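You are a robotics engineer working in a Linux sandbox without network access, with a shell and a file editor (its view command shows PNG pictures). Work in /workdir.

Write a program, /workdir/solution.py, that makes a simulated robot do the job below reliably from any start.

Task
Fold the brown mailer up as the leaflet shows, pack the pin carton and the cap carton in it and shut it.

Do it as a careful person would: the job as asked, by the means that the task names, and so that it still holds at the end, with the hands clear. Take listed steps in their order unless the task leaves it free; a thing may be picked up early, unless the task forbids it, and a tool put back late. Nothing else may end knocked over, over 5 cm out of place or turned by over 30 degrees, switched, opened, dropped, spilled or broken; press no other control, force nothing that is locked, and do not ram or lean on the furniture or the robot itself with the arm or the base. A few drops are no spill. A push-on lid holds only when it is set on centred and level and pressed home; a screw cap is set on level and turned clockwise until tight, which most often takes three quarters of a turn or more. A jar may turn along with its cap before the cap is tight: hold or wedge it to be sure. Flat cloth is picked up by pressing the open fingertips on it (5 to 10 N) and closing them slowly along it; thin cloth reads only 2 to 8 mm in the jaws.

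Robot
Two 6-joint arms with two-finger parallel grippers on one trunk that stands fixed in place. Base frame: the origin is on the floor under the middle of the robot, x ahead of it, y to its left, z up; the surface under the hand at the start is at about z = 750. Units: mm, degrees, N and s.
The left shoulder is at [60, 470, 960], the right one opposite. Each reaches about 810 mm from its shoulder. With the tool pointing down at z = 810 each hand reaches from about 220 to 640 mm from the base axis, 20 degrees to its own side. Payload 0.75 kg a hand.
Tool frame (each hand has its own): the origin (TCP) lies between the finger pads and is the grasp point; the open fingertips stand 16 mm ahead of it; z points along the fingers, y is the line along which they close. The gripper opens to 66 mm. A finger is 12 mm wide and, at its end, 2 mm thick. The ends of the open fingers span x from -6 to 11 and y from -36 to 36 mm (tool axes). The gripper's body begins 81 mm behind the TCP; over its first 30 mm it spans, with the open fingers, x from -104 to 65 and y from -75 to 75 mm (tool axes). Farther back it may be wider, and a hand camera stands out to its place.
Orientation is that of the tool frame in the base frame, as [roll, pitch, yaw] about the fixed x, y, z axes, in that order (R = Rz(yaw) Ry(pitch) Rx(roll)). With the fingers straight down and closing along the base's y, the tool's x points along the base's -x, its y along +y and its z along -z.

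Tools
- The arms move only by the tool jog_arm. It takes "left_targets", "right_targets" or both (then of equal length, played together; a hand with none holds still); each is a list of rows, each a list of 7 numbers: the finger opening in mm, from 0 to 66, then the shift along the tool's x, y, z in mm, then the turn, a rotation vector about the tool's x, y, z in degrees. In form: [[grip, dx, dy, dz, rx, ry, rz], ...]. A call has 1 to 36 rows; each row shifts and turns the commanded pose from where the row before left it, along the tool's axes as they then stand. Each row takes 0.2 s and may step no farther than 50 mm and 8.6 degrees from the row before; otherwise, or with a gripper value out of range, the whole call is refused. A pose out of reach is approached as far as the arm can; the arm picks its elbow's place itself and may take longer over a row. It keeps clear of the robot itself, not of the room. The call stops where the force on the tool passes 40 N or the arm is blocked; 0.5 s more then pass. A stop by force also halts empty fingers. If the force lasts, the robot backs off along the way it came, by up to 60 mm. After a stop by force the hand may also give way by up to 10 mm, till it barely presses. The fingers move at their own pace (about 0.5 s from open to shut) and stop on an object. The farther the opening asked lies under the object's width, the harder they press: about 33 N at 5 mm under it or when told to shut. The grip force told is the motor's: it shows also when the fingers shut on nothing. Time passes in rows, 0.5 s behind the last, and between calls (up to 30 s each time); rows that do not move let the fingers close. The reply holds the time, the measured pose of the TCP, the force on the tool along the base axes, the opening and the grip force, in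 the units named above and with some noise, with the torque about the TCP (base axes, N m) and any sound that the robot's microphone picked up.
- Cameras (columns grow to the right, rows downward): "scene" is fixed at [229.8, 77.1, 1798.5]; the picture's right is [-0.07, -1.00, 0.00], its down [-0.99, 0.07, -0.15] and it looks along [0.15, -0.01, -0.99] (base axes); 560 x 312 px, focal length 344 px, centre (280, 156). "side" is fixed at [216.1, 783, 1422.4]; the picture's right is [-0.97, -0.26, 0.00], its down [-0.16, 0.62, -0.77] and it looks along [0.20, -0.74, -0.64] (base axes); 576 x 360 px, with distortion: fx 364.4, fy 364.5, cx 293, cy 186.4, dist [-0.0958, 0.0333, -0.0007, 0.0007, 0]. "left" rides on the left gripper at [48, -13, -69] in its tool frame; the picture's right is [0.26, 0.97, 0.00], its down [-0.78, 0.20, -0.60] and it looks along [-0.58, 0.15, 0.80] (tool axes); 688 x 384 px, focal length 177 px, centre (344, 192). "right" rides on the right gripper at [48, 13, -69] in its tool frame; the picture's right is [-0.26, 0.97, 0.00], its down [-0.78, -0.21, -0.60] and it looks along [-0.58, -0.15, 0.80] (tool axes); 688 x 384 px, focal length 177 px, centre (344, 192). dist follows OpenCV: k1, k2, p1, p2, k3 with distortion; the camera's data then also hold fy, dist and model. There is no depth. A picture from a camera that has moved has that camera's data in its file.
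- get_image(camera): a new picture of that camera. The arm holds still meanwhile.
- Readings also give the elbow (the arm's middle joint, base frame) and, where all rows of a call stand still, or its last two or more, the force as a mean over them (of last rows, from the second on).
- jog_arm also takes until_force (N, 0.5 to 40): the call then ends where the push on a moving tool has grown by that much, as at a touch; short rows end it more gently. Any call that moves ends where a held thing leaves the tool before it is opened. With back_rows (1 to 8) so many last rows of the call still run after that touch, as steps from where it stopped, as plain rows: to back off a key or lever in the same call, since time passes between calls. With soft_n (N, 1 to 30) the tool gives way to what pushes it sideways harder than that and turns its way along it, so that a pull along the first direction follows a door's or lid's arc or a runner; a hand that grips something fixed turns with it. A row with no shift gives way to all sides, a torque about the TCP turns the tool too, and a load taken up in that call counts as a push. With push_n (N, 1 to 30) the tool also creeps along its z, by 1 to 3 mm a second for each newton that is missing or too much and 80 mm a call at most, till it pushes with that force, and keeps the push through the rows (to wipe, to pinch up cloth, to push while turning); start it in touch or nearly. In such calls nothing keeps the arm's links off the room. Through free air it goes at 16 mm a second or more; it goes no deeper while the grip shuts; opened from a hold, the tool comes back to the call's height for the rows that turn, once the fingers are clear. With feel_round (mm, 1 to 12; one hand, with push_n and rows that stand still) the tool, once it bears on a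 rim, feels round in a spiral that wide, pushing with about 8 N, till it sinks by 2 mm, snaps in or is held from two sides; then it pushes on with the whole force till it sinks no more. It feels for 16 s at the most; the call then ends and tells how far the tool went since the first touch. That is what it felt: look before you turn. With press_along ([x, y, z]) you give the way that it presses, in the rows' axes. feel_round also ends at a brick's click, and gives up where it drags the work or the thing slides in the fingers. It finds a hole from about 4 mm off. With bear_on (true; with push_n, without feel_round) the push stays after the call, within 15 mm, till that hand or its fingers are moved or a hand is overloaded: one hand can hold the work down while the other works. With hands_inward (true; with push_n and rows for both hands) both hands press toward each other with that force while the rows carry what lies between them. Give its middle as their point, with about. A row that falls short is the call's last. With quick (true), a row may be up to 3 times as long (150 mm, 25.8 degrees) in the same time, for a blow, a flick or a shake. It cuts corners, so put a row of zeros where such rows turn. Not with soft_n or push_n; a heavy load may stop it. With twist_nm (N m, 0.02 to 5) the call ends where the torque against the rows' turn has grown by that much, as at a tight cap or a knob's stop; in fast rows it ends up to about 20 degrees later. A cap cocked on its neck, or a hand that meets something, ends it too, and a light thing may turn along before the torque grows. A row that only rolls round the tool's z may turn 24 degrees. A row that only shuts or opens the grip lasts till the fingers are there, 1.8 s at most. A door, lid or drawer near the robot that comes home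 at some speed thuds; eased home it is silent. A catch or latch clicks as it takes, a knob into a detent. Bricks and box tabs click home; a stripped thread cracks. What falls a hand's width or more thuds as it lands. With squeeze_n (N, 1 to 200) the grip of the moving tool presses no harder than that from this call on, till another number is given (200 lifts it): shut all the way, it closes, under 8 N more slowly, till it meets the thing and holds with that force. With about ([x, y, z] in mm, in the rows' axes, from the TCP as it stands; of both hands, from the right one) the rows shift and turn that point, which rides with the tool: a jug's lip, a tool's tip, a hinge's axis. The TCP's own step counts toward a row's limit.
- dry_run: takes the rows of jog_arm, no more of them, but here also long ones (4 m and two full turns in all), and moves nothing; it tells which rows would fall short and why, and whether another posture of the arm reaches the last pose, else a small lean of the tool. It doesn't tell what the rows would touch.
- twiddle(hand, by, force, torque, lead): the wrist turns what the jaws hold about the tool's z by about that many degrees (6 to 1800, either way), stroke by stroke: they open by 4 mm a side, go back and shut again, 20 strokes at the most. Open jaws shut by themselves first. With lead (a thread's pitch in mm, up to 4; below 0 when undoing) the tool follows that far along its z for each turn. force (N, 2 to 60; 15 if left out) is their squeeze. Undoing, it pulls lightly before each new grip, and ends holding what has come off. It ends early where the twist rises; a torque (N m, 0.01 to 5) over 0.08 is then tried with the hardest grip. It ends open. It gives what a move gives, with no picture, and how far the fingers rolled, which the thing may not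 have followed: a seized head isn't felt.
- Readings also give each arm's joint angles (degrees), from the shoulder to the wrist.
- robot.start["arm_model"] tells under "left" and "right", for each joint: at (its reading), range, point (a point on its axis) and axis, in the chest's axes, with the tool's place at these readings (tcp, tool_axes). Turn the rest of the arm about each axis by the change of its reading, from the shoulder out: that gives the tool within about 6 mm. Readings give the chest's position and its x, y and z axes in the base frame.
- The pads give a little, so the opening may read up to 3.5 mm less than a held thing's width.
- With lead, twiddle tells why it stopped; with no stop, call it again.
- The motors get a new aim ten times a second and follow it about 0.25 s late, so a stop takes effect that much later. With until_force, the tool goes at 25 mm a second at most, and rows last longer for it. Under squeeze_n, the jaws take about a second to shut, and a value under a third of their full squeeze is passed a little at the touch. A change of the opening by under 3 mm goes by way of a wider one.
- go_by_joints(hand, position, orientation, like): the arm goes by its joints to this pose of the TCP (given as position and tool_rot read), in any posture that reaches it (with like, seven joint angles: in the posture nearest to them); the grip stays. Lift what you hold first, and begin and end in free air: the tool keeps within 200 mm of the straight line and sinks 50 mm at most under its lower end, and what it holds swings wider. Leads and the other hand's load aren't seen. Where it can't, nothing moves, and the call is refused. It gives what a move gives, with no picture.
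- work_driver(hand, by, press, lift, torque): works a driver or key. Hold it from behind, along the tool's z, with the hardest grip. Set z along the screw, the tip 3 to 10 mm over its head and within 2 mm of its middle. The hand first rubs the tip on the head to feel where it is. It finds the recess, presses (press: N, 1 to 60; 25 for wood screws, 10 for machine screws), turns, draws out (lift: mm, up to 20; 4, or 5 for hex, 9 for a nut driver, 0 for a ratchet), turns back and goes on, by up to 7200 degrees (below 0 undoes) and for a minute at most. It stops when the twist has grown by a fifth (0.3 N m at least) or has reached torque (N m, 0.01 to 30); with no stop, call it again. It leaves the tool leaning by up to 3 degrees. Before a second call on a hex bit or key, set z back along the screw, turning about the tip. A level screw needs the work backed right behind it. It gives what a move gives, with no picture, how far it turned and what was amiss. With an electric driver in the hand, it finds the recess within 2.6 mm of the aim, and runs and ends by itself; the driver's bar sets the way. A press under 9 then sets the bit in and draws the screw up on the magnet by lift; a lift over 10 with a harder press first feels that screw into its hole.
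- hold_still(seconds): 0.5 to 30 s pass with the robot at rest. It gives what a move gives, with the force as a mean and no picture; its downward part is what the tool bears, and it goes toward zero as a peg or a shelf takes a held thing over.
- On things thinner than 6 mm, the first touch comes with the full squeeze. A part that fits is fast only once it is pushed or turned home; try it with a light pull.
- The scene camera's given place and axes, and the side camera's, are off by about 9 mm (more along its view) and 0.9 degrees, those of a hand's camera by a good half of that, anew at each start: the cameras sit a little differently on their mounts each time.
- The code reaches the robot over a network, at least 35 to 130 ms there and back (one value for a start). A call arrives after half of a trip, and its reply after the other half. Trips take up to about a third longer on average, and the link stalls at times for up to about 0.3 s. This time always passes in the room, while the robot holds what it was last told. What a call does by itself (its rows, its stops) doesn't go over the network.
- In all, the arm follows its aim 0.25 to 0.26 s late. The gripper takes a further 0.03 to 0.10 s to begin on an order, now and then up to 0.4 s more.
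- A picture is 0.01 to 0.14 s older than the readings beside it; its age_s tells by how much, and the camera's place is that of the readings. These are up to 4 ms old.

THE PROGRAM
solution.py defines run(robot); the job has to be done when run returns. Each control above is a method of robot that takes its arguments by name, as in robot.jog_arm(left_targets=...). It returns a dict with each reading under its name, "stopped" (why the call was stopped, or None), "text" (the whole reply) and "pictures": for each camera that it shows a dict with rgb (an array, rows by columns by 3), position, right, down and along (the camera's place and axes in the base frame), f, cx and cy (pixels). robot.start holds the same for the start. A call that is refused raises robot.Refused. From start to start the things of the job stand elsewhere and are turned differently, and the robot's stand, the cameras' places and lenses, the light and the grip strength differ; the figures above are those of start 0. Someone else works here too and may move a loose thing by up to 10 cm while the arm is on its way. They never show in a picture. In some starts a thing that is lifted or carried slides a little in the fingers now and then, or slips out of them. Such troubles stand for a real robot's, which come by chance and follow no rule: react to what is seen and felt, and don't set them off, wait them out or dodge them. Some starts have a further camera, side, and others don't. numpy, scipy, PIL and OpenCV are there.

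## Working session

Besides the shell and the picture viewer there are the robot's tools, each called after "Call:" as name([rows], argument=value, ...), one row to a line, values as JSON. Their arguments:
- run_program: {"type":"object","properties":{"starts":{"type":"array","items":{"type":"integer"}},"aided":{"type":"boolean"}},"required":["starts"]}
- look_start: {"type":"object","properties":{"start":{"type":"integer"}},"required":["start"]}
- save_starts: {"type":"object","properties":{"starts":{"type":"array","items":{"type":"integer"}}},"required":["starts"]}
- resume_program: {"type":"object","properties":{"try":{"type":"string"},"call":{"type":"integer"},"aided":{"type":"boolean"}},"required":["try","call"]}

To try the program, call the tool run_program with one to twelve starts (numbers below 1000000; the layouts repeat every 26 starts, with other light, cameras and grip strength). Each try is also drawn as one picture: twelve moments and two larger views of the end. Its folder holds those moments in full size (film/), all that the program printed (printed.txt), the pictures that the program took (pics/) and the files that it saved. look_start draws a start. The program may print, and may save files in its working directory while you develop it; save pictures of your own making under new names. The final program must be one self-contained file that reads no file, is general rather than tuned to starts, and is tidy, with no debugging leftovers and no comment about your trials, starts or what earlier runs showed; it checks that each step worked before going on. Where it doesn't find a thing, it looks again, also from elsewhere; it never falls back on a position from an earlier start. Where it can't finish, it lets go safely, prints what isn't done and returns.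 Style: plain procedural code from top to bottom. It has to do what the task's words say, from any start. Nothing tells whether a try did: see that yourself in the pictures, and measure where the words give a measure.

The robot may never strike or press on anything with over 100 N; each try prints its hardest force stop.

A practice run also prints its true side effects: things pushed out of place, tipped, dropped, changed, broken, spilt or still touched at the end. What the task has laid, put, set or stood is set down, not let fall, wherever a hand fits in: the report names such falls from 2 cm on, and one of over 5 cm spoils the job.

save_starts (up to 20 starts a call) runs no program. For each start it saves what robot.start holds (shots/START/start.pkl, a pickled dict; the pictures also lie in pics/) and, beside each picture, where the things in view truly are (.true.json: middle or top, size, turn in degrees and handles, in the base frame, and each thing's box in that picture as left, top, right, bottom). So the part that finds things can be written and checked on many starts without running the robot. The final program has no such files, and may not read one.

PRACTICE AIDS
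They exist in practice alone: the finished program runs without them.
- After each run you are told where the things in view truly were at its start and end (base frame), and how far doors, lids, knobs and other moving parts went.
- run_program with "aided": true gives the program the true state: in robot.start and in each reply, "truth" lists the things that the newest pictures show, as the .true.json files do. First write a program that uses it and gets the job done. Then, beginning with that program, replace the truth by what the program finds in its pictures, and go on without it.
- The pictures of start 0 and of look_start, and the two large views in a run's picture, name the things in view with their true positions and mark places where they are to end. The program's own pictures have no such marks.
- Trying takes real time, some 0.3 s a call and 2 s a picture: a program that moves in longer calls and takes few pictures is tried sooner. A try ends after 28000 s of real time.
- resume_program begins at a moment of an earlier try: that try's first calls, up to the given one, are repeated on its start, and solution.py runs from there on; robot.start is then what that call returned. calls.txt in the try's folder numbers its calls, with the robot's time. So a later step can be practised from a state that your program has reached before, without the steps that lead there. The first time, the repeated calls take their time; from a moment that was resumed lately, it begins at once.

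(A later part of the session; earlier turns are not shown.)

```bash
cd /workdir && cp -r src src_067 && ./lg 67.1 6 99 'Lbe|Lfe|Rbe|Rfe' | head -70
```

```text
231 LOC s+l (371.5 5.6 0.6) sh0.87 {b=81 f=87} [-1 1 2 y0] b=80 f=88
233 behind l(74 65 47) e(-1.2 -0.9 -0.8) F(-2 0 -1) [-1 1 2 y0] b=80 f=88
234 prop l(54 67 52) e(0.9 0.7 -0.5) F(5 -2 -1) [-2 1 3 y0 t2] b=93 f=90
236 back l(81 201 98) e(1.2 0.7 -0.8) F(1 -0 -0) [-2 1 2 y0] b=92 f=88
240 down l(-27 222 1) e(-0.6 2.1 0.6) F(-3 4 9) [-2 1 2 y1] b=92 f=88
241 edge l(-28 209 1) e(-2.2 -2.4 0.3) F(0 6 -0) [-2 0 2 y1] Lout=2 b=91 f=89
243 peel l(-33 184 42) e(-7.1 -5.2 -2.4) F(0 3 -1) [-2 0 2 y1] Lin=10 Lout=18 Ltop=11 b=91 f=89
245 set l(-25 213 45) e(1.4 -0.6 -1.2) F(1 -1 -1) [-2 0 2 y1] Lout=4 b=91 f=89
248 down l(-25 222 1) e(0.9 2.0 0.5) F(-2 4 8) [-2 0 2 y1] Lout=4 b=91 f=89
249 edge l(-35 199 1) e(-9.1 -11.6 0.4) F(-1 1 -1) [-2 0 2 y1] Lout=7 b=91 f=89
251 peel l(-33 182 43) e(-6.8 -5.3 -2.0) F(-0 4 1) [-2 0 1 y1] Lin=11 Lout=18 Ltop=11 b=91 f=89
253 set l(-26 213 46) e(-0.3 -0.6 -0.2) F(1 -1 0) [-2 0 2 y1] Lout=5 b=91 f=89
255 low l(3 208 2) e(3.3 7.3 -0.6) F(-2 5 2) [-2 0 2 y1] Lout=5 b=91 f=89
256 over l(5 53 69) e(3.0 1.3 3.5) F(-0 0 1) [-1 -1 1 y1] Lin=13 Lout=90 Ltop=68 b=91 f=89
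259 comb l(5 53 58) e(1.6 -1.4 3.6) F(-0 -1 2) [-1 -1 1 y1] Lin=12 Lout=90 Ltop=92 b=91 f=89
260 comb l(7 60 45) e(1.9 -0.4 2.9) F(-0 2 2) [-1 -1 1 y1] Lin=39 Lout=89 Ltop=98 b=90 f=89
261 comb l(9 65 37) e(0.8 -1.5 3.2) F(-1 2 1) [-1 -1 2 y1] Lin=59 Lout=89 Ltop=98 b=90 f=89
263 pinch l(11 77 27) e(0.3 -0.3 2.7) F(-4 4 4) g18.0 [-1 -1 1 y1] Lin=85 Lout=90 Ltop=81 b=90 f=89
264 out l(11 82 27) e(0.3 -1.0 2.9) F(-1 0 3) g8.9 [-1 -1 1 y1] Lin=110 Lout=90 Ltop=70 b=90 f=89
   # 265 heard: click
265 in l(11 82 26) e(0.2 -2.2 2.3) F(-1 1 0) g9.1 [-1 -1 1 y1] Lin=99 Lout=90 Ltop=81 b=90 f=89
266 locked l(-14 150 129) e(1.2 -0.1 -0.8) F(-0 -1 -1) [-1 -1 2 y1] Lin=102 Lout=90 Ltop=77 b=90 f=89
269 LOC s+l (371.6 3.2 1.9) sh0.60 {b=90 f=88 Lin=98 Lout=88 Ltop=82} [-2 2 2 y0] Lin=102 Lout=90 Ltop=77 b=90 f=89
== mark s7 call 269
272 LOC s (371.8 5.4 1.3) sh0.75 {b=90 f=87} [-1 2 1 y0] Lin=102 Lout=90 Ltop=77 b=90
274 LOC s (371.8 5.4 1.3) sh0.69 {b=91 f=86} [-1 2 1 y0] Lin=102 Lout=90 Ltop=77 b=90 f=89
277 pinch front wall l(-55 25 24) e(-1.4 -0.2 0.2) F(0 -1 0) g1.6 [-4 1 4 y0 t3] Lin=102 Lout=90 Ltop=77 b=90 f=89
278 press l(-55 26 24) e(-1.6 0.5 0.0) F(-1 -2 16) g1.6 [-4 2 5 y-1 t4] Lin=102 Lout=90 Ltop=77 b=90 f=89
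282 LOC s+r (369.7 4.5 0.5) sh0.65 {b=91 f=89 Lin=98 Lout=90 Ltop=82} [-1 3 1 y-1] Lin=102 Lout=90 Ltop=77 b=90 f=89
286 down r(-26 -225 0) e(0.3 -5.0 0.2) F(-3 -3 6) [-1 3 2 y-1] Lin=102 Lout=90 Ltop=77 b=90 f=89
287 edge r(-30 -209 0) e(-3.9 2.3 -0.1) F(1 -6 0) [-1 3 2 y-1] Lin=102 Lout=90 Ltop=77 b=90 f=89
289 peel r(-33 -186 41) e(-6.6 2.9 -3.2) F(1 -2 -0) [-1 3 1 y-1] Lin=102 Lout=90 Ltop=77 Rin=13 Rout=12 Rtop=14 b=90 f=89
291 set r(-25 -215 46) e(0.7 -1.2 -0.4) F(2 1 -0) [-1 3 1 y-1] Lin=102 Lout=90 Ltop=77 b=90 f=89
294 down r(-25 -223 0) e(0.7 -3.1 0.1) F(0 -2 6) [-1 3 1 y-1] Lin=102 Lout=90 Ltop=77 b=90 f=89
295 edge r(-28 -208 1) e(-2.5 3.0 0.1) F(0 -8 2) [-1 4 1 y-1] Lin=102 Lout=90 Ltop=77 b=90 f=89
297 peel r(-34 -183 41) e(-8.4 6.0 -2.8) F(0 0 -1) [-1 4 2 y-1] Lin=102 Lout=90 Ltop=77 b=90 f=89
299 set r(-27 -217 44) e(-0.5 -3.1 -2.3) F(-1 -0 -1) [-1 4 2 y-1] Lin=102 Lout=90 Ltop=77 b=90 f=89
301 low r(3 -211 1) e(3.4 -9.8 -1.1) F(-2 -5 4) [-1 4 2 y-2] Lin=102 Lout=90 Ltop=77 b=90 f=89
302 over r(-1 -57 63) e(-2.9 -4.5 -3.5) F(-1 0 -1) [0 5 2 y-1] Lin=102 Lout=90 Ltop=78 Rin=16 Rtop=2 f=89
!! roll the right side wall over: the side flap did not come up
304  [0 5 2 y-1] Lin=102 Lout=90 Ltop=78 Rin=16 Rtop=2 f=89
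313 LOC s (371.4 6.3 0.7) sh0.77 {b=91 f=89} [-1 1 1 y-1] Rin=16
315 LOC s (371.3 6.4 0.8) sh0.73 {b=91 f=88} [-1 1 1 y-1] Lin=102 Lout=90 Ltop=78 b=90 f=90
318 pinch front wall l(-55 26 25) e(-1.6 0.1 0.7) F(-1 1 -1) g1.8 [-3 0 3 y-1 t2] Lin=102 Lout=90 Ltop=78 b=90 f=88
319 press l(-54 26 25) e(-1.3 0.7 0.4) F(1 -4 15) g1.9 [-2 1 4 y-1 t3] Lin=102 Lout=90 Ltop=78 b=90 f=88
323 LOC s+r (369.6 4.7 0.8) sh0.66 {b=91 f=89 Lin=98 Lout=90 Ltop=82} [-1 2 1 y-1] Lin=102 Lout=90 Ltop=78 b=90 f=88
327 down r(-26 -222 1) e(-0.2 -1.7 0.3) F(-1 -1 1) [-2 2 1 y-1] Lin=102 Lout=90 Ltop=78 Rin=16 Rtop=2 b=90 f=89
328 edge r(-37 -196 3) e(-10.7 14.9 2.2) F(-0 1 -1) [-2 2 1 y-1] Lin=102 Lout=90 Ltop=78 Rin=16 Rtop=2 b=90 f=89
330 peel r(-34 -178 44) e(-7.8 9.2 -0.9) F(0 -1 -2) [-1 2 2 y-1] Lin=102 Lout=90 Ltop=78 Rin=29 Rout=11 Rtop=11 f=89
332 set r(-26 -212 46) e(-0.3 1.6 -0.0) F(1 0 0) [-1 2 2 y-1] Lin=102 Lout=90 Ltop=78 Rin=17 Rtop=4 b=90 f=89
335 down r(-27 -222 0) e(-0.7 -1.9 0.1) F(-2 -1 4) [-1 2 2 y-2] Lin=102 Lout=90 Ltop=78 Rin=17 Rtop=4 b=90 f=89
336 edge r(-35 -195 3) e(-8.7 16.0 2.7) F(-0 -0 1) [-1 2 2 y-2] Lin=102 Lout=90 Ltop=78 Rin=17 Rtop=4 b=90 f=89
338 peel r(-34 -181 42) e(-8.1 6.1 -2.5) F(1 -1 -1) [-1 2 2 y-2] Lin=102 Lout=90 Ltop=78 Rin=27 Rout=10 Rtop=10 f=89
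340 set r(-26 -211 46) e(0.5 2.2 0.3) F(3 2 -2) [-1 2 2 y-2] Lin=102 Lout=90 Ltop=78 Rin=17 Rtop=4 b=90 f=89
342 low r(-2 -203 2) e(-1.9 -1.8 -0.0) F(-1 -0 0) [-1 2 2 y-2] Lin=102 Lout=90 Ltop=78 Rin=17 Rtop=4 b=90 f=89
343 over r(-1 -53 64) e(-2.4 -1.4 -1.8) F(-1 -1 -0) [-1 2 1 y-2] Lin=102 Lout=90 Ltop=78 Rtop=14 b=90 f=89
!! roll the right side wall over: the side flap did not come up
345  [-1 2 1 y-2] Lin=102 Lout=90 Ltop=78 Rtop=14 b=90 f=89
354 LOC s (370.2 5.6 0.1) sh0.69 {b=91 f=88} [-1 1 1 y0] Rin=21
356 LOC s (370.3 5.6 0.1) sh0.68 {b=91 f=88} [-1 1 1 y0] Lin=102 Lout=90 Ltop=78 b=90 f=90
359 pinch front wall l(-54 25 24) e(-0.7 -0.4 -0.3) F(1 -0 -0) g2.2 [-2 0 4 y0 t2] Lin=102 Lout=90 Ltop=78 b=90 f=88
360 press l(-54 27 23) e(-1.3 1.0 -1.1) F(1 -4 13) g2.3 [-2 1 4 y-1 t3] Lin=102 Lout=90 Ltop=78 b=90 f=88
364 LOC s+r (368.4 4.8 0.2) sh0.57 {b=91 f=89 Lin=98 Lout=90 Ltop=82 Lw=-3} [-1 3 2 y-1] Lin=101 Lout=90 Ltop=78 b=90 f=89
368 down r(-27 -222 0) e(-1.0 -1.9 0.1) F(-2 -1 2) [-1 3 2 y-1] Lin=101 Lout=90 Ltop=78 Rin=21 Rtop=14 b=90 f=89
369 edge r(-38 -194 2) e(-11.7 16.7 1.5) F(-0 1 1) [-1 3 1 y-1] Lin=101 Lout=90 Ltop=78 Rin=21 Rtop=14 b=90 f=89
371 peel r(-35 -180 43) e(-9.0 7.2 -1.7) F(0 -1 -1) [-1 3 2 y-1] Lin=101 Lout=90 Ltop=78 Rin=26 Rout=5 Rtop=20 b=90 f=89
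373 set r(-25 -212 46) e(0.8 1.8 0.4) F(2 1 -1) [-1 3 2 y-1] Lin=101 Lout=90 Ltop=78 Rin=22 Rtop=16 b=90 f=89
376 down r(-25 -222 1) e(0.5 -1.9 0.2) F(0 -0 1) [-1 3 1 y-1] Lin=101 Lout=90 Ltop=78 Rin=22 Rtop=16 b=90 f=89
377 edge r(-37 -196 3) e(-10.7 15.5 2.0) F(-0 1 -1) [-1 3 2 y-1] Lin=101 Lout=90 Ltop=78 Rin=22 Rtop=16 b=90 f=89
379 peel r(-34 -181 42) e(-8.4 6.2 -2.1) F(-1 -1 -2) [-1 3 2 y-1] Lin=101 Lout=90 Ltop=78 Rin=26 Rout=5 Rtop=20 b=90 f=89
```

```bash
cd /workdir && H='Lbe|Lfe|Rbe|Rfe|Lout|Rout|Lin|Rin|Ltop|Rtop'; ./lg 67.13 12 99 $H | head -60; echo; ./lg 67.22 12 99 $H
```

```text
429 LOC s+r (394.9 -0.2 0.2) sh0.79 {b=89 f=88 Lw=88 lid=-3 Rw=89 tuck=72} [-6 3 1 y1] Llidw=91 Rlidw=92 b=87 f=89 tuck=71
432 LOC s (394.9 -0.2 0.3) sh0.95 {b=89 f=88 lid=-3 tuck=72} [-6 3 1 y1] Llidw=91 Rlidw=92 b=87 f=89 tuck=71
434 pinned l(-42 20 58) e(-0.3 0.4 -0.4) F(-1 3 15) [-6 3 1 y1] Llidw=91 b=87 f=88
436 LOC s+r (395.1 0.2 0.3) sh0.75 {b=89 f=86 Lw=88 lid=-3 Rw=89 tuck=72} [-6 3 1 y1] Llidw=91 b=87 f=88
438 round r(44 -26 149) e(-0.4 -0.6 -1.1) F(-2 -1 -0) [-6 3 1 y1] Llidw=91 Rlidw=92 b=87 f=88 tuck=73
439 4 80 (2 -2 1) r(33 -27 147) e(1.9 -1.5 1.3) F(3 -0 1) [-6 3 1 y1] Llidw=91 Rlidw=92 b=88 f=88 lid=7 tuck=84
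440 14 94 (4 -1 2) r(19 -26 139) e(5.1 -2.0 2.7) F(4 2 2) [-6 3 1 y1] Llidw=91 Rlidw=92 b=91 f=88 lid=10 tuck=104
441 lost r(8 -26 135) e(8.5 -2.8 9.9) F(-2 -3 2) [-8 2 1 y0] Llidw=91 Rlidw=92 b=91 f=89 lid=16 tuck=110
444 24 104 (0 0 3) r(4 -25 130) e(4.8 -1.6 5.1) F(1 -1 2) [-13 2 2 y0] Llidw=91 Rlidw=92 b=91 f=88 lid=15 tuck=119
445 lost r(-3 -24 122) e(5.3 -0.6 7.7) F(0 -1 0) [-13 2 1 y0] Llidw=91 Rlidw=92 b=91 f=87 lid=23 tuck=124
447 32 111 (2 2 3) r(-2 -23 122) e(6.2 -0.1 7.7) F(1 1 3) [-13 2 1 y0] Llidw=91 Rlidw=92 b=91 f=87 lid=22 tuck=125
448 40 116 (-1 2 1) r(-11 -23 112) e(4.7 1.3 8.4) F(1 0 4) g39.5 [-13 2 1 y0] Llidw=91 Rlidw=92 b=91 f=87 lid=32 tuck=126
449 46 119 (-1 2 -1) r(-15 -23 102) e(3.9 2.6 7.1) F(3 1 1) [-13 2 2 y0] Llidw=91 Rlidw=92 f=87 lid=42 tuck=135
449 holder l(-45 20 56) e(-2.8 0.5 -2.4) F(1 -2 13) [-13 2 2 y0] Llidw=91 Rlidw=92 f=87 lid=42 tuck=135
451 55 121 (2 -0 6) r(-17 -25 98) e(2.4 -0.1 5.7) F(-1 -1 1) [-43 3 1 y-1] Llidw=91 Rlidw=92 b=91 f=86 lid=18 tuck=142
452 63 121 (0 1 -1) r(-23 -24 82) e(2.3 0.9 4.0) F(2 1 0) [-54 4 5 y1 t4] Llidw=91 Rlidw=92 b=91 f=86 lid=22 tuck=146
453 69 118 (-1 -2 -3) r(-27 -27 72) e(0.8 -1.0 1.2) F(0 -1 -0) g39.1 [-55 4 1 y0] Llidw=91 Rlidw=92 b=91 f=86 lid=30 tuck=113
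454 72 116 (-1 0 1) r(-28 -25 71) e(0.2 -0.6 2.4) F(-1 -2 1) g39.1 [-55 8 2 y0] Llidw=91 Rlidw=92 b=91 f=86 lid=32 tuck=114
457 82 r(-11 -17 75) e(6.0 -3.0 6.2) F(-0 -3 1) [-63 11 1 y-3] Llidw=91 Rlidw=92 b=91 f=86 lid=10 tuck=84
458 90 r(-10 -17 70) e(7.5 -2.8 8.1) F(0 -4 9) [-63 12 1 y-4] Llidw=91 Rlidw=92 b=91 f=86 lid=5 tuck=89
461 end [-63 9 1 y-2] Llidw=91 Rlidw=92 b=91 f=86 lid=13 tuck=67
464 LOC s+r (336.3 6.0 -3.0) sh0.87 {b=90 f=86 Lw=87 lid=14 Rw=89 tuck=60} [-4 3 1 y1] Llidw=91 Rlidw=92 b=91 f=86 lid=13 tuck=67
!! shut the lid: it does not stay shut
464  [-4 3 1 y1] Llidw=91 Rlidw=92 b=91 f=86 lid=13 tuck=67
470 LOC s+r (336.1 6.0 -2.7) sh0.74 {b=90 f=86 Lw=87 lid=12 Rw=89 tuck=60} [-4 3 1 y1] Llidw=91 Rlidw=92 b=91 f=86 lid=13 tuck=67
473 LOC s (336.0 6.1 -2.7) sh0.91 {b=89 f=86 lid=13 tuck=60} [-4 3 1 y1] Llidw=91 Rlidw=92 b=91 f=86 lid=13 tuck=67
   # 475 left hand out of reach, approached as far as the arm can: row 10 (row 10: the arm would meet the robot's body; short by 5.0 mm and 1.0 degrees)
!! shut the lid: a pose was out of reach
475  [-4 3 1 y1] Llidw=91 b=91 f=86 lid=13 tuck=67
485 LOC s+r (319.1 16.5 -5.9) sh0.86 {b=91 f=83 Lw=86 lid=10 Rw=90 tuck=60} [-5 3 1 y0] Llidw=91 Rlidw=92 b=91 f=82 lid=14 tuck=67
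488 LOC s (318.7 16.5 -6.1) sh0.94 {b=90 f=82 lid=11 tuck=60} [-5 3 1 y0] Llidw=91 Rlidw=92 b=91 f=82 lid=14 tuck=67
   # 490 left hand out of reach, approached as far as the arm can: row 7 (row 7: the arm would meet the robot's body; short by 7.0 mm and 1.0 degrees)
!! shut the lid: a pose was out of reach
490  [-5 3 1 y0] Llidw=91 b=91 f=82 lid=14 tuck=67
The left hand could not draw back: the left hand cannot reach there
GAVE UP 13 shut the lid

408 LOC s+r (395.2 1.3 0.0) sh0.92 {b=88 f=89 Lw=85 Rw=90 tuck=71} [2 2 1 y0] Llidw=87 Rlidw=90 b=88 f=89 tuck=71
411 LOC s (394.0 1.4 -0.1) sh0.98 {b=88 f=88 tuck=71} [3 2 1 y0] Llidw=87 Rlidw=90 b=88 f=89 tuck=71
413 pinned l(-43 21 59) e(-1.3 0.8 0.5) F(2 0 12) [3 2 1 y0] Llidw=87 b=88 f=89
415 LOC s+r (395.5 1.5 0.2) sh0.88 {b=88 f=89 Lw=85 Rw=90 tuck=71} [1 2 1 y0] Llidw=87 b=88 f=89
417 round r(45 -27 149) e(2.2 -1.9 -1.1) F(-2 -1 -0) [1 2 1 y0] Llidw=87 Rlidw=90 b=88 f=89 tuck=71
418 4 80 (4 -2 1) r(36 -27 147) e(3.8 -2.3 0.7) F(2 1 1) [1 2 1 y0] Llidw=87 Rlidw=90 b=89 f=89 lid=5 tuck=86
419 14 94 (3 -1 4) r(19 -26 141) e(6.5 -2.8 4.4) F(-1 -0 0) [1 2 2 y0] Llidw=87 Rlidw=90 b=91 f=89 lid=11 tuck=102
420 24 104 (2 0 2) r(6 -25 129) e(8.1 -2.2 5.3) F(2 -1 2) [1 2 1 y0] Llidw=87 Rlidw=90 b=91 f=88 lid=22 tuck=110
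421 lost r(-3 -24 119) e(7.8 -1.5 4.8) F(-1 -0 3) g41.6 [0 2 1 y-1] Llidw=87 Rlidw=90 b=91 f=90 lid=30 tuck=116
423 32 111 (-0 0 -1) r(-4 -25 118) e(7.4 -1.9 4.1) F(4 0 2) [-3 2 1 y-2] Llidw=87 Rlidw=90 b=91 f=90 lid=29 tuck=123
424 40 116 (-2 1 -0) r(-11 -24 110) e(5.9 -0.9 3.8) F(1 0 1) [-3 2 2 y-2] Llidw=87 Rlidw=90 f=90 lid=38 tuck=128
425 lost r(-18 -24 104) e(2.3 -0.1 4.3) F(-1 -1 2) g38.4 [-3 2 1 y-2] Llidw=88 Rlidw=90 f=90 lid=44 tuck=121
427 46 119 (-2 1 1) r(-16 -24 105) e(4.0 0.0 5.3) F(1 1 0) [-4 2 1 y-2] Llidw=88 Rlidw=90 f=90 lid=43 tuck=129
427 holder l(-45 22 57) e(-1.8 1.6 -0.9) F(1 -1 13) [-4 2 1 y-2] Llidw=88 Rlidw=90 f=90 lid=43 tuck=129
429 55 121 (-1 2 4) r(-20 -23 97) e(-0.7 2.0 4.3) F(-1 -1 2) [-13 1 1 y-7] Llidw=88 Rlidw=90 b=91 f=90 lid=41 tuck=140
430 63 121 (-0 2 3) r(-23 -23 86) e(-0.8 4.1 6.5) F(1 -1 1) [-13 1 1 y-7] Llidw=88 Rlidw=90 b=91 f=90 lid=51 tuck=141
431 69 118 (-0 2 2) r(-26 -23 77) e(-0.9 5.8 7.8) F(1 2 3) [-13 0 1 y-7] Llidw=88 Rlidw=90 b=91 f=90 lid=61 tuck=142
432 72 116 (-1 0 -1) r(-28 -25 70) e(-2.0 5.6 6.7) F(-1 0 3) [-12 -2 1 y-7] Llidw=88 Rlidw=90 b=91 f=90 lid=67 tuck=136
435 82 r(-8 -15 75) e(8.2 -1.5 6.7) F(2 -1 2) [-12 1 1 y-6] Llidw=89 Rlidw=90 b=91 f=90 lid=72 tuck=103
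436 90 r(-15 -16 60) e(2.2 -1.7 -1.8) F(0 0 4) [-15 0 1 y-7] Llidw=89 Rlidw=90 b=91 f=89 lid=91 tuck=88
439 end [-15 0 1 y-7] Llidw=89 Rlidw=90 b=91 f=89 lid=83 tuck=96
442 LOC s+r (380.1 -0.3 -7.6) sh0.94 {b=91 f=88 Lw=85 lid=82 Rw=90 tuck=92} [1 1 1 y1] Llidw=89 Rlidw=90 b=91 f=89 lid=83 tuck=96
!! shut the lid: it does not stay shut
442  [1 1 1 y1] Llidw=89 Rlidw=90 b=91 f=89 lid=83 tuck=96
448 LOC s+r (379.8 -0.4 -7.3) sh0.96 {b=92 f=88 Lw=85 lid=81 Rw=90 tuck=93} [1 1 1 y0] Llidw=89 Rlidw=90 b=91 f=89 lid=83 tuck=96
450 82 r(-17 -14 70) e(0.1 0.3 1.5) F(-1 -3 -1) [1 1 1 y0] Llidw=89 Rlidw=90 b=91 f=89 lid=83 tuck=96
451 90 r(-21 -14 58) e(-2.9 0.2 -3.0) F(0 -0 3) [1 1 1 y0] Llidw=89 Rlidw=90 b=91 f=89 lid=91 tuck=88
454 end [1 1 1 y0] Llidw=89 Rlidw=90 f=89 lid=86 tuck=94
457 LOC s+r (379.5 -0.4 -7.3) sh0.93 {b=91 f=89 Lw=85 lid=84 Rw=90 tuck=91} [1 2 1 y0] Llidw=89 Rlidw=90 b=91 f=89 lid=86 tuck=94
== mark s13 call 457
```

View /workdir/runs/067_start5/film.png

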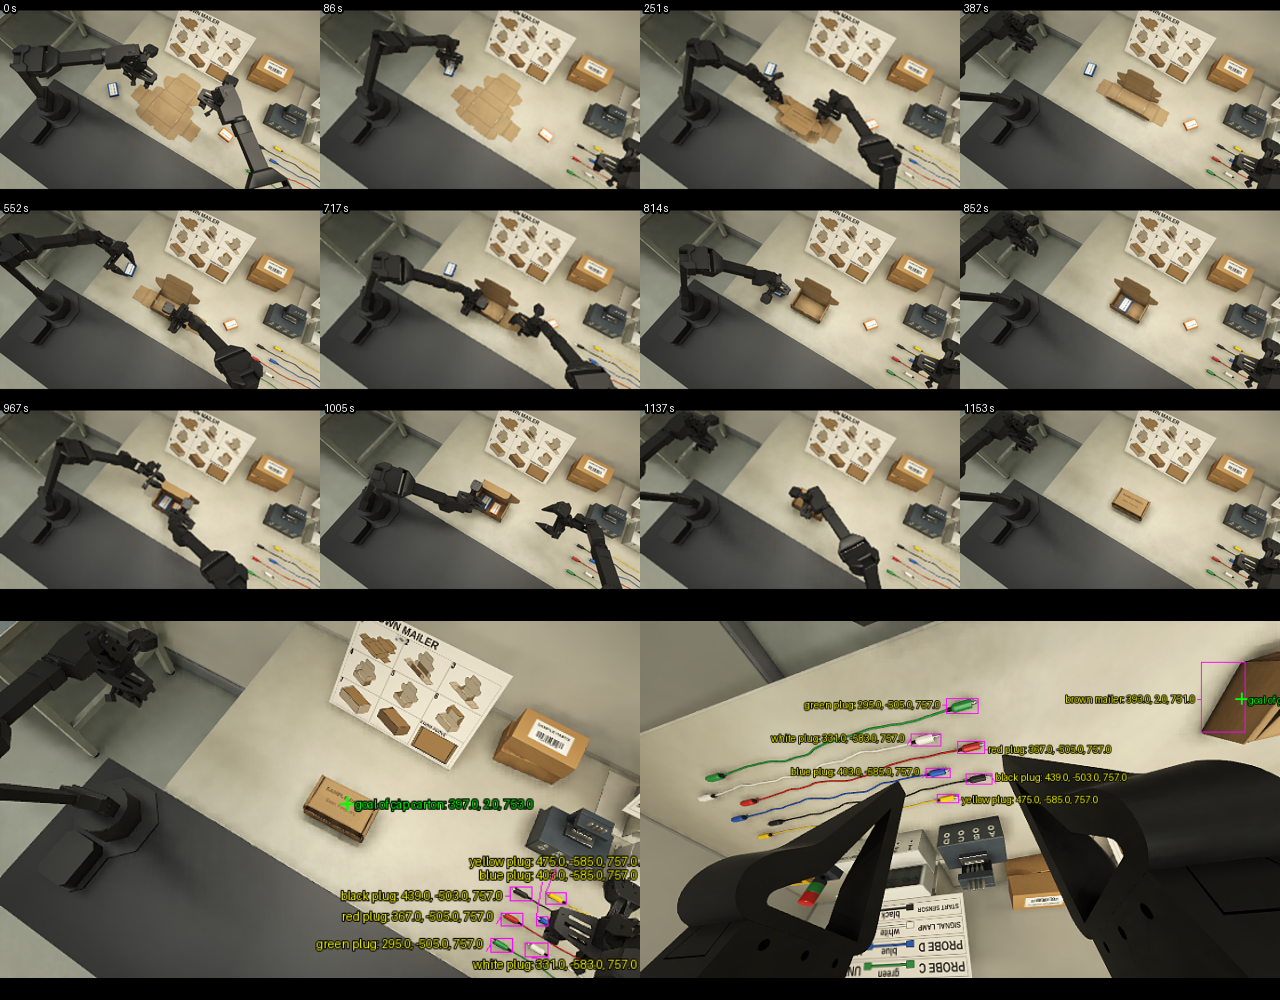

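```bash
cd /workdir && H='Lbe|Lfe|Rbe|Rfe|Lout|Rout|Lin|Rin|Ltop|Rtop'; for s in 3 5 7 10 12 14 17 18 20; do echo "--- $s"; ./lg 67.$s 12 99 $H | grep -v -e '== mark' -e 'LOC s ' -e ' lost ' -e round -e ' 4 80' | sed -E 's/ e\([^)]*\)//; s/lidw/w/g; s/\{[^}]*(lid=[0-9]+)[^}]*\}/{\1}/' | tail -n +2| cut -c5-125; done
```

```text
--- 3
pinned l(-42 20 59) F(1 1 15) [2 -5 1 y-1] Lw=88 b=89 f=88
LOC s+r (392.6 6.1 -0.4) sh0.80 {b=88 f=90 Lw=87 Rw=92 tuck=73} [1 -5 1 y-1] Lw=88 b=89 f=88
14 94 (3 -0 2) r(19 -25 139) F(1 0 2) [1 -5 1 y-1] Lw=88 Rw=93 b=91 f=88 lid=13 tuck=99
24 104 (3 -0 2) r(7 -25 130) F(4 1 3) [1 -5 1 y-1] Lw=88 Rw=93 b=91 f=88 lid=22 tuck=109
32 111 (-1 0 2) r(-4 -25 121) F(2 -1 5) [-3 -5 1 y-3] Lw=88 Rw=93 b=91 f=88 lid=28 tuck=118
40 116 (-2 1 0) r(-12 -24 111) F(1 2 1) [-3 -5 2 y-3] Lw=88 Rw=93 f=88 lid=38 tuck=126
46 119 (-3 1 -0) r(-17 -24 103) F(2 1 0) [-3 -6 2 y-3] Lw=88 Rw=93 f=88 lid=46 tuck=129
holder l(-44 20 58) F(1 -0 13) [-3 -6 2 y-3] Lw=88 Rw=93 f=88 lid=46 tuck=129
55 121 (-0 1 4) r(-20 -24 97) F(-1 0 2) [-7 -6 1 y-6] Lw=88 Rw=93 b=91 f=87 lid=47 tuck=136
63 121 (1 2 2) r(-22 -23 85) F(0 0 2) [-6 -6 1 y-5] Lw=88 Rw=93 b=91 f=87 lid=56 tuck=136
69 118 (1 1 1) r(-25 -24 76) F(1 1 2) [-5 -7 1 y-5] Lw=88 Rw=93 b=91 f=87 lid=64 tuck=131
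72 116 (-0 -0 -0) r(-27 -25 70) F(0 2 2) [-5 -8 1 y-5] Lw=88 Rw=93 b=91 f=87 lid=69 tuck=130
82 r(-11 -16 73) F(3 -0 2) [-6 -6 1 y-5] Lw=89 Rw=93 b=91 f=87 lid=76 tuck=99
90 r(-15 -16 59) F(0 -2 3) [-8 -6 1 y-6] Lw=89 Rw=93 b=91 f=87 lid=91 tuck=88
end [-8 -6 1 y-6] Lw=89 Rw=93 b=91 f=87 lid=89 tuck=91
LOC s+r (383.8 4.8 -4.7) sh0.81 {lid=89} [2 -5 1 y-1] Lw=89 Rw=93 b=91 f=87 lid=89 tuck=91
--- 5
pinned l(-42 21 58) F(1 1 13) [-2 1 1 y-1] Lw=90 b=88 f=89
LOC s+r (394.9 -1.9 1.9) sh0.69 {b=87 f=89 Lw=89 Rw=91 tuck=70} [-4 2 1 y-1] Lw=90 b=88 f=89
14 94 (2 -1 3) r(18 -26 140) F(1 -1 2) g48.2 [-4 2 1 y-1] Lw=90 Rw=91 b=91 f=89 lid=12 tuck=94
24 104 (1 1 3) r(5 -24 131) F(1 -1 3) [-4 2 1 y-1] Lw=90 Rw=91 b=91 f=89 lid=23 tuck=105
32 111 (-2 2 2) r(-5 -23 121) F(0 -0 3) [-4 2 1 y-1] Lw=90 Rw=91 b=91 f=89 lid=33 tuck=111
40 116 (0 2 0) r(-10 -23 111) F(2 1 1) [-4 2 1 y-1] Lw=90 Rw=91 f=89 lid=40 tuck=122
46 119 (-2 1 -1) r(-16 -24 103) F(1 1 2) [-4 2 1 y-1] Lw=90 Rw=91 f=89 lid=48 tuck=123
holder l(-43 21 58) F(0 0 14) [-4 2 1 y-1] Lw=90 Rw=91 f=89 lid=48 tuck=123
55 121 (1 0 3) r(-18 -25 96) F(0 1 2) [-7 1 1 y-3] Lw=90 Rw=91 b=91 f=89 lid=50 tuck=131
63 121 (-2 1 -0) r(-25 -24 83) F(1 -1 2) [-7 1 1 y-3] Lw=90 Rw=91 b=91 f=89 lid=61 tuck=129
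69 118 (-1 1 1) r(-27 -24 76) F(-0 -0 2) [-6 1 1 y-3] Lw=90 Rw=91 b=91 f=89 lid=66 tuck=123
72 116 (1 -0 2) r(-26 -25 72) F(-1 -2 2) [-4 0 1 y-2] Lw=90 Rw=91 b=91 f=89 lid=69 tuck=124
82 r(-11 -17 72) F(1 -0 1) [1 4 1 y1] Lw=90 Rw=91 b=91 f=82 lid=79 tuck=96
90 r(-18 -16 58) F(-1 -3 2) [-2 4 1 y0] Lw=90 Rw=91 b=91 f=82 lid=91 tuck=88
end [-2 4 1 y0] Lw=90 Rw=91 b=91 f=82 lid=82 tuck=95
LOC s+r (396.9 0.2 2.2) sh0.75 {lid=89} [-4 2 1 y0] Rw=91 b=91 f=82 lid=82 tuck=95
--- 7
pinned l(-43 20 60) F(2 -2 13) [-2 6 1 y0] Lw=92 b=89 f=89
LOC s+r (393.5 -0.0 1.7) sh0.79 {b=88 f=89 Lw=86 Rw=91 tuck=67} [-3 6 1 y0] Lw=92 b=89 f=89
14 94 (2 -1 3) r(18 -26 140) F(2 0 1) [-3 6 2 y0] Lw=92 Rw=90 b=91 f=88 lid=13 tuck=97
24 104 (1 -0 2) r(6 -25 130) F(3 1 2) [-3 6 1 y0] Lw=92 Rw=90 b=91 f=87 lid=24 tuck=105
32 111 (-1 1 1) r(-5 -24 120) F(1 -1 2) [-3 6 1 y0] Lw=92 Rw=90 f=87 lid=34 tuck=109
40 116 (-3 1 -1) r(-13 -24 110) F(-0 1 2) [-3 6 1 y0] Lw=92 Rw=90 f=86 lid=43 tuck=113
46 119 (-4 2 -1) r(-18 -23 102) F(-1 -1 2) g38.0 [-3 6 1 y0] Lw=92 Rw=90 f=86 lid=49 tuck=111
holder l(-46 20 60) F(-0 -0 13) [-3 6 1 y0] Lw=92 Rw=90 f=86 lid=49 tuck=111
55 121 (-2 2 5) r(-22 -23 97) F(-2 0 2) [-3 6 1 y0] Lw=92 Rw=90 b=91 f=86 lid=53 tuck=113
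63 121 (-4 2 -1) r(-27 -23 81) F(-2 -1 0) [-2 6 1 y0] Lw=92 Rw=90 b=91 f=86 lid=65 tuck=109
69 118 (1 -1 1) r(-25 -26 75) F(-1 0 1) [3 4 1 y2] Lw=92 Rw=90 b=91 f=86 lid=70 tuck=106
72 116 (2 -1 0) r(-25 -26 71) F(-1 -1 1) [4 5 1 y3] Lw=92 Rw=90 b=91 f=86 lid=73 tuck=101
82 r(-13 -15 74) F(2 2 2) [3 5 1 y2] Lw=92 Rw=90 b=91 f=82 lid=79 tuck=96
90 r(-19 -16 57) F(1 1 2) [2 5 1 y2] Lw=92 Rw=90 f=82 lid=91 tuck=88
end [2 5 1 y2] Lw=92 Rw=90 f=82 lid=91 tuck=88
LOC s+r (399.8 -0.9 3.4) sh0.77 {lid=89} [-4 6 1 y1] Lw=92 Rw=90 b=91 f=82 lid=91 tuck=88
--- 10
pinned l(-39 20 60) F(2 0 14) [0 -1 1 y-1] Lw=88 b=90 f=90
LOC s+r (395.7 1.7 0.3) sh0.90 {b=90 f=90 Lw=88 Rw=88 tuck=67} [-1 -1 1 y0] Lw=88 b=90 f=90
14 94 (3 -1 4) r(18 -26 141) F(1 0 2) [-1 -1 1 y0] Lw=88 Rw=88 b=91 f=90 lid=13 tuck=97
24 104 (3 0 0) r(7 -25 128) F(1 0 3) g44.7 [-1 -1 1 y0] Lw=88 Rw=88 b=91 f=89 lid=22 tuck=111
32 111 (-2 1 1) r(-5 -24 120) F(2 0 2) [-7 -2 2 y-2] Lw=88 Rw=88 b=91 f=89 lid=28 tuck=122
40 116 (-1 1 0) r(-11 -24 111) F(0 -0 2) [-7 -2 1 y-2] Lw=88 Rw=88 f=88 lid=36 tuck=126
46 119 (-2 1 -2) r(-16 -24 102) F(2 3 2) [-7 -2 1 y-2] Lw=88 Rw=88 f=88 lid=44 tuck=130
holder l(-44 21 58) F(1 -2 13) [-7 -2 1 y-2] Lw=88 Rw=88 f=88 lid=44 tuck=130
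55 121 (2 -1 4) r(-18 -26 96) F(0 0 1) [-11 -2 1 y-4] Lw=88 Rw=88 b=91 f=88 lid=44 tuck=139
63 121 (2 1 2) r(-21 -24 84) F(2 1 3) [-12 -2 1 y-4] Lw=88 Rw=88 b=91 f=88 lid=54 tuck=141
69 118 (2 1 1) r(-24 -24 76) F(1 2 2) [-12 -2 1 y-4] Lw=88 Rw=88 b=91 f=88 lid=62 tuck=138
72 116 (-2 0 -1) r(-29 -25 70) F(-1 1 2) [-14 -3 1 y-5] Lw=88 Rw=88 b=91 f=88 lid=68 tuck=136
82 r(-11 -15 74) F(1 -1 2) [-15 -2 1 y-5] Lw=89 Rw=89 b=91 f=88 lid=74 tuck=100
90 r(-16 -16 61) F(1 -0 2) [-16 -3 1 y-6] Lw=89 Rw=89 b=91 f=88 lid=91 tuck=88
end [-16 -3 1 y-6] Lw=89 Rw=89 b=91 f=88 lid=88 tuck=92
LOC s+r (380.7 0.2 -5.5) sh0.95 {lid=85} [-1 -1 1 y0] Rw=89 b=91 f=88 lid=88 tuck=92
--- 12
pinned l(-43 21 60) F(1 -1 14) [-1 4 1 y0] Lw=90 b=88 f=89
LOC s+r (392.7 0.5 1.0) sh0.87 {b=89 f=89 Lw=88 Rw=91 tuck=67} [-2 3 1 y0] Lw=90 b=88 f=89
14 94 (3 -1 2) r(19 -26 139) F(1 -0 1) [-2 4 1 y0] Lw=90 Rw=91 b=91 f=88 lid=12 tuck=103
24 104 (1 -0 2) r(5 -25 130) F(1 -1 2) [-2 4 1 y0] Lw=90 Rw=91 b=91 f=88 lid=23 tuck=110
32 111 (2 1 1) r(-1 -24 120) F(3 -0 2) g39.4 [-2 4 1 y0] Lw=90 Rw=91 f=88 lid=30 tuck=118
40 116 (-1 1 -0) r(-11 -24 110) F(4 1 2) [-2 4 2 y0] Lw=90 Rw=91 f=87 lid=41 tuck=122
46 119 (-1 1 1) r(-15 -24 104) F(3 1 1) g38.4 [-2 3 1 y0] Lw=90 Rw=91 f=87 lid=45 tuck=121
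holder l(-45 20 59) F(-2 2 16) [-2 3 1 y0] Lw=90 Rw=91 f=87 lid=45 tuck=121
55 121 (0 2 4) r(-19 -23 97) F(-0 -0 3) [-7 4 1 y-3] Lw=90 Rw=91 b=91 f=87 lid=49 tuck=133
63 121 (-1 1 1) r(-24 -24 84) F(1 1 4) [-5 4 1 y-2] Lw=90 Rw=91 b=91 f=87 lid=61 tuck=130
69 118 (1 1 1) r(-25 -24 76) F(1 1 1) [-4 4 1 y-1] Lw=90 Rw=91 b=91 f=87 lid=68 tuck=128
72 116 (0 -0 -1) r(-27 -25 70) F(-0 -0 2) g37.2 [-3 3 1 y-1] Lw=90 Rw=91 b=91 f=87 lid=72 tuck=121
82 r(-10 -16 74) F(-1 -2 2) [-5 3 1 y-2] Lw=90 Rw=91 b=91 f=83 lid=78 tuck=96
90 r(-15 -16 61) F(2 0 4) [-5 3 1 y-2] Lw=90 Rw=91 b=91 f=83 lid=91 tuck=88
end [-5 3 1 y-2] Lw=90 Rw=91 b=91 f=83 lid=85 tuck=92
LOC s+r (390.2 -0.7 -0.9) sh0.82 {lid=90} [-2 4 1 y0] Lw=90 Rw=91 b=91 f=83 lid=85 tuck=92
--- 14
pinned l(-44 20 58) F(1 -3 12) [-6 3 1 y0] Lw=90 b=88 f=88
LOC s+r (394.9 -1.5 1.0) sh0.71 {lid=5} [-8 4 1 y0] Lw=90 b=88 f=88
14 94 (3 -0 3) r(18 -25 140) F(2 1 1) [-8 4 1 y0] Lw=90 Rw=93 b=91 f=86 lid=13 tuck=93
24 104 (3 -0 1) r(7 -25 129) F(3 1 1) [-9 4 2 y0] Lw=90 Rw=93 b=91 f=87 lid=23 tuck=118
32 111 (-1 0 0) r(-4 -25 119) F(2 -0 3) [-9 3 1 y-1] Lw=90 Rw=93 f=85 lid=32 tuck=111
40 116 (-3 1 0) r(-13 -24 110) F(1 0 0) [-9 3 1 y-1] Lw=90 Rw=93 f=84 lid=42 tuck=115
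46 119 (-1 2 1) r(-15 -23 105) F(2 2 1) [-10 3 1 y-1] Lw=90 Rw=93 f=84 lid=44 tuck=122
holder l(-49 20 57) F(-2 2 15) [-10 3 1 y-1] Lw=90 Rw=93 f=84 lid=44 tuck=122
55 121 (-0 2 4) r(-20 -23 97) F(-1 -1 2) [-9 3 1 y0] Lw=90 Rw=93 b=91 f=84 lid=52 tuck=120
63 121 (-2 -0 -1) r(-25 -25 82) F(-1 -0 1) [-9 2 1 y0] Lw=90 Rw=93 b=91 f=84 lid=63 tuck=120
69 118 (1 0 0) r(-25 -25 75) F(-0 -1 2) [-5 3 1 y2] Lw=90 Rw=93 b=91 f=84 lid=69 tuck=112
72 116 (1 -1 -0) r(-26 -26 70) F(-0 -2 1) [-3 4 1 y3] Lw=90 Rw=93 b=91 f=84 lid=72 tuck=105
82 r(-11 -17 73) F(2 1 2) [-5 4 1 y2] Lw=90 Rw=93 b=91 f=83 lid=78 tuck=96
90 r(-20 -18 57) F(-2 -4 0) [-8 5 1 y1] Lw=90 Rw=93 b=91 f=83 lid=91 tuck=88
end [-7 5 1 y1] Lw=90 Rw=93 b=91 f=83 lid=90 tuck=89
LOC s+r (397.4 -0.0 2.0) sh0.74 {lid=88} [-9 3 1 y0] Lw=90 Rw=93 b=91 f=83 lid=90 tuck=89
--- 17
pinned l(-40 20 59) F(1 0 14) [-1 6 1 y0] Lw=92 b=89 f=90
LOC s+r (393.8 0.9 0.4) sh0.80 {lid=2} [-2 6 1 y1] Lw=92 b=89 f=90
14 94 (4 -1 1) r(19 -26 138) F(1 1 1) [-2 6 2 y1] Lw=92 Rw=92 b=91 f=90 lid=12 tuck=100
24 104 (2 -0 1) r(6 -25 129) F(2 1 2) g45.1 [-2 6 1 y1] Lw=92 Rw=92 b=91 f=89 lid=22 tuck=104
32 111 (-0 0 0) r(-4 -25 119) F(1 -1 3) g41.7 [-2 6 1 y1] Lw=92 Rw=92 b=91 f=89 lid=32 tuck=109
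40 116 (-1 0 -0) r(-11 -25 110) F(3 -0 1) [-2 5 2 y1] Lw=92 Rw=92 f=89 lid=40 tuck=116
46 119 (-2 1 2) r(-16 -24 105) F(-0 0 2) [-2 5 1 y1] Lw=92 Rw=92 f=88 lid=46 tuck=115
holder l(-43 20 58) F(1 -1 14) [-2 5 1 y1] Lw=92 Rw=92 f=88 lid=46 tuck=115
55 121 (0 1 4) r(-19 -24 96) F(0 -0 1) [-2 6 1 y1] Lw=92 Rw=92 b=91 f=88 lid=52 tuck=118
63 121 (-1 1 -0) r(-25 -24 83) F(-1 1 -1) [-1 6 1 y2] Lw=92 Rw=92 b=91 f=88 lid=63 tuck=114
69 118 (1 1 0) r(-25 -24 75) F(-1 2 1) [1 6 1 y2] Lw=92 Rw=92 b=91 f=88 lid=69 tuck=112
72 116 (0 -1 1) r(-27 -26 72) F(-1 -0 1) [2 6 1 y3] Lw=92 Rw=92 b=91 f=87 lid=71 tuck=106
82 r(-11 -16 73) F(3 1 1) [0 7 1 y2] Lw=92 Rw=92 b=91 f=84 lid=78 tuck=97
90 r(-17 -16 57) F(3 2 3) [-3 7 1 y1] Lw=92 Rw=92 b=91 f=84 lid=91 tuck=88
end [-3 7 1 y1] Lw=92 Rw=92 b=91 f=84 lid=91 tuck=88
LOC s+r (389.7 2.4 0.6) sh0.81 {lid=89} [1 6 1 y0] Lw=92 Rw=92 b=91 f=84 lid=91 tuck=88
--- 18
pinned l(-42 18 59) F(-1 6 16) [1 -2 1 y0] Lw=92 b=90 f=89
LOC s+r (392.2 0.7 0.5) sh0.84 {b=90 f=88 Lw=94 Rw=86 tuck=69} [0 -2 1 y0] Lw=92 b=90 f=89
14 94 (2 -0 2) r(17 -25 139) F(1 0 2) [0 -2 1 y0] Lw=92 Rw=91 b=91 f=89 lid=14 tuck=97
24 104 (1 -0 1) r(5 -25 129) F(1 1 2) [0 -2 2 y0] Lw=92 Rw=91 b=91 f=89 lid=24 tuck=110
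32 111 (-1 1 -1) r(-4 -24 118) F(1 -1 3) [0 -2 1 y0] Lw=92 Rw=91 f=89 lid=34 tuck=115
40 116 (-1 1 0) r(-11 -24 110) F(0 -0 1) g39.3 [0 -2 1 y0] Lw=92 Rw=91 f=88 lid=40 tuck=116
46 119 (0 0 0) r(-14 -25 104) F(2 3 1) g39.7 [-1 -3 2 y-1] Lw=92 Rw=91 f=88 lid=43 tuck=120
holder l(-45 18 59) F(1 -1 14) [-1 -3 2 y-1] Lw=92 Rw=91 f=88 lid=43 tuck=120
55 121 (1 1 4) r(-18 -24 96) F(0 -0 4) [-5 -3 1 y-3] Lw=92 Rw=91 b=91 f=88 lid=48 tuck=132
63 121 (-0 2 2) r(-24 -23 85) F(-1 -0 1) [-5 -3 1 y-3] Lw=92 Rw=91 b=91 f=88 lid=59 tuck=130
69 118 (-1 1 1) r(-27 -24 76) F(1 1 1) [-5 -4 1 y-3] Lw=92 Rw=91 b=91 f=88 lid=66 tuck=128
72 116 (-0 -1 -0) r(-28 -26 70) F(-1 -1 2) [-5 -5 1 y-3] Lw=92 Rw=91 b=91 f=88 lid=71 tuck=128
82 r(-9 -16 73) F(3 2 4) [-4 -3 1 y-2] Lw=92 Rw=91 b=91 f=84 lid=78 tuck=97
90 r(-16 -16 60) F(1 -1 3) [-8 -2 1 y-3] Lw=92 Rw=91 b=91 f=84 lid=91 tuck=88
end [-8 -2 1 y-3] Lw=92 Rw=91 b=91 f=84 lid=82 tuck=95
LOC s+r (385.2 0.3 -2.6) sh0.83 {lid=91} [-1 -1 1 y0] Rw=91 b=91 f=84 lid=82 tuck=95
--- 20
pinned l(-42 20 59) F(-1 4 16) [-6 1 1 y0] Lw=91 b=88 f=89
LOC s+r (393.3 1.1 1.0) sh0.72 {b=87 f=90 Lw=88 Rw=90 tuck=70} [-6 1 1 y0] Lw=91 b=88 f=89
14 94 (2 -0 3) r(18 -25 140) F(0 0 1) [-6 1 1 y0] Lw=91 Rw=91 b=91 f=89 lid=13 tuck=98
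24 104 (3 -1 1) r(7 -26 129) F(3 1 2) [-6 1 2 y0] Lw=91 Rw=91 b=91 f=89 lid=23 tuck=114
32 111 (1 -1 -1) r(-3 -26 118) F(5 3 0) g39.8 [-8 1 2 y-1] Lw=91 Rw=91 f=88 lid=31 tuck=120
40 116 (0 -1 2) r(-10 -26 112) F(3 2 2) [-8 1 2 y-1] Lw=91 Rw=91 f=88 lid=38 tuck=124
46 119 (-2 1 1) r(-16 -24 104) F(3 1 2) g36.6 [-8 1 1 y-1] Lw=91 Rw=91 f=88 lid=45 tuck=121
holder l(-44 20 59) F(0 -0 15) [-8 1 1 y-1] Lw=91 Rw=91 f=88 lid=45 tuck=121
55 121 (-1 2 4) r(-21 -23 97) F(-1 -0 0) [-15 0 1 y-5] Lw=91 Rw=91 b=91 f=88 lid=47 tuck=133
63 121 (-2 3 2) r(-25 -22 84) F(-1 -1 2) [-15 0 1 y-5] Lw=91 Rw=91 b=91 f=88 lid=58 tuck=133
69 118 (1 2 2) r(-25 -23 77) F(1 1 2) [-14 0 1 y-4] Lw=91 Rw=91 b=91 f=88 lid=64 tuck=135
72 116 (1 -1 0) r(-26 -26 71) F(-0 1 2) [-13 -3 1 y-3] Lw=91 Rw=91 b=91 f=88 lid=70 tuck=133
82 r(-9 -16 73) F(4 2 3) [-9 -2 1 y-1] Lw=91 Rw=91 b=91 f=84 lid=78 tuck=97
90 r(-17 -16 60) F(-2 -1 2) [-12 -2 1 y-2] Lw=91 Rw=91 b=91 f=84 lid=91 tuck=88
end [-12 -2 1 y-2] Lw=91 Rw=91 b=91 f=84 lid=85 tuck=93
LOC s+r (387.8 -0.8 -1.0) sh0.71 {lid=89} [-7 0 1 y0] Lw=91 Rw=91 b=91 f=84 lid=85 tuck=93
```

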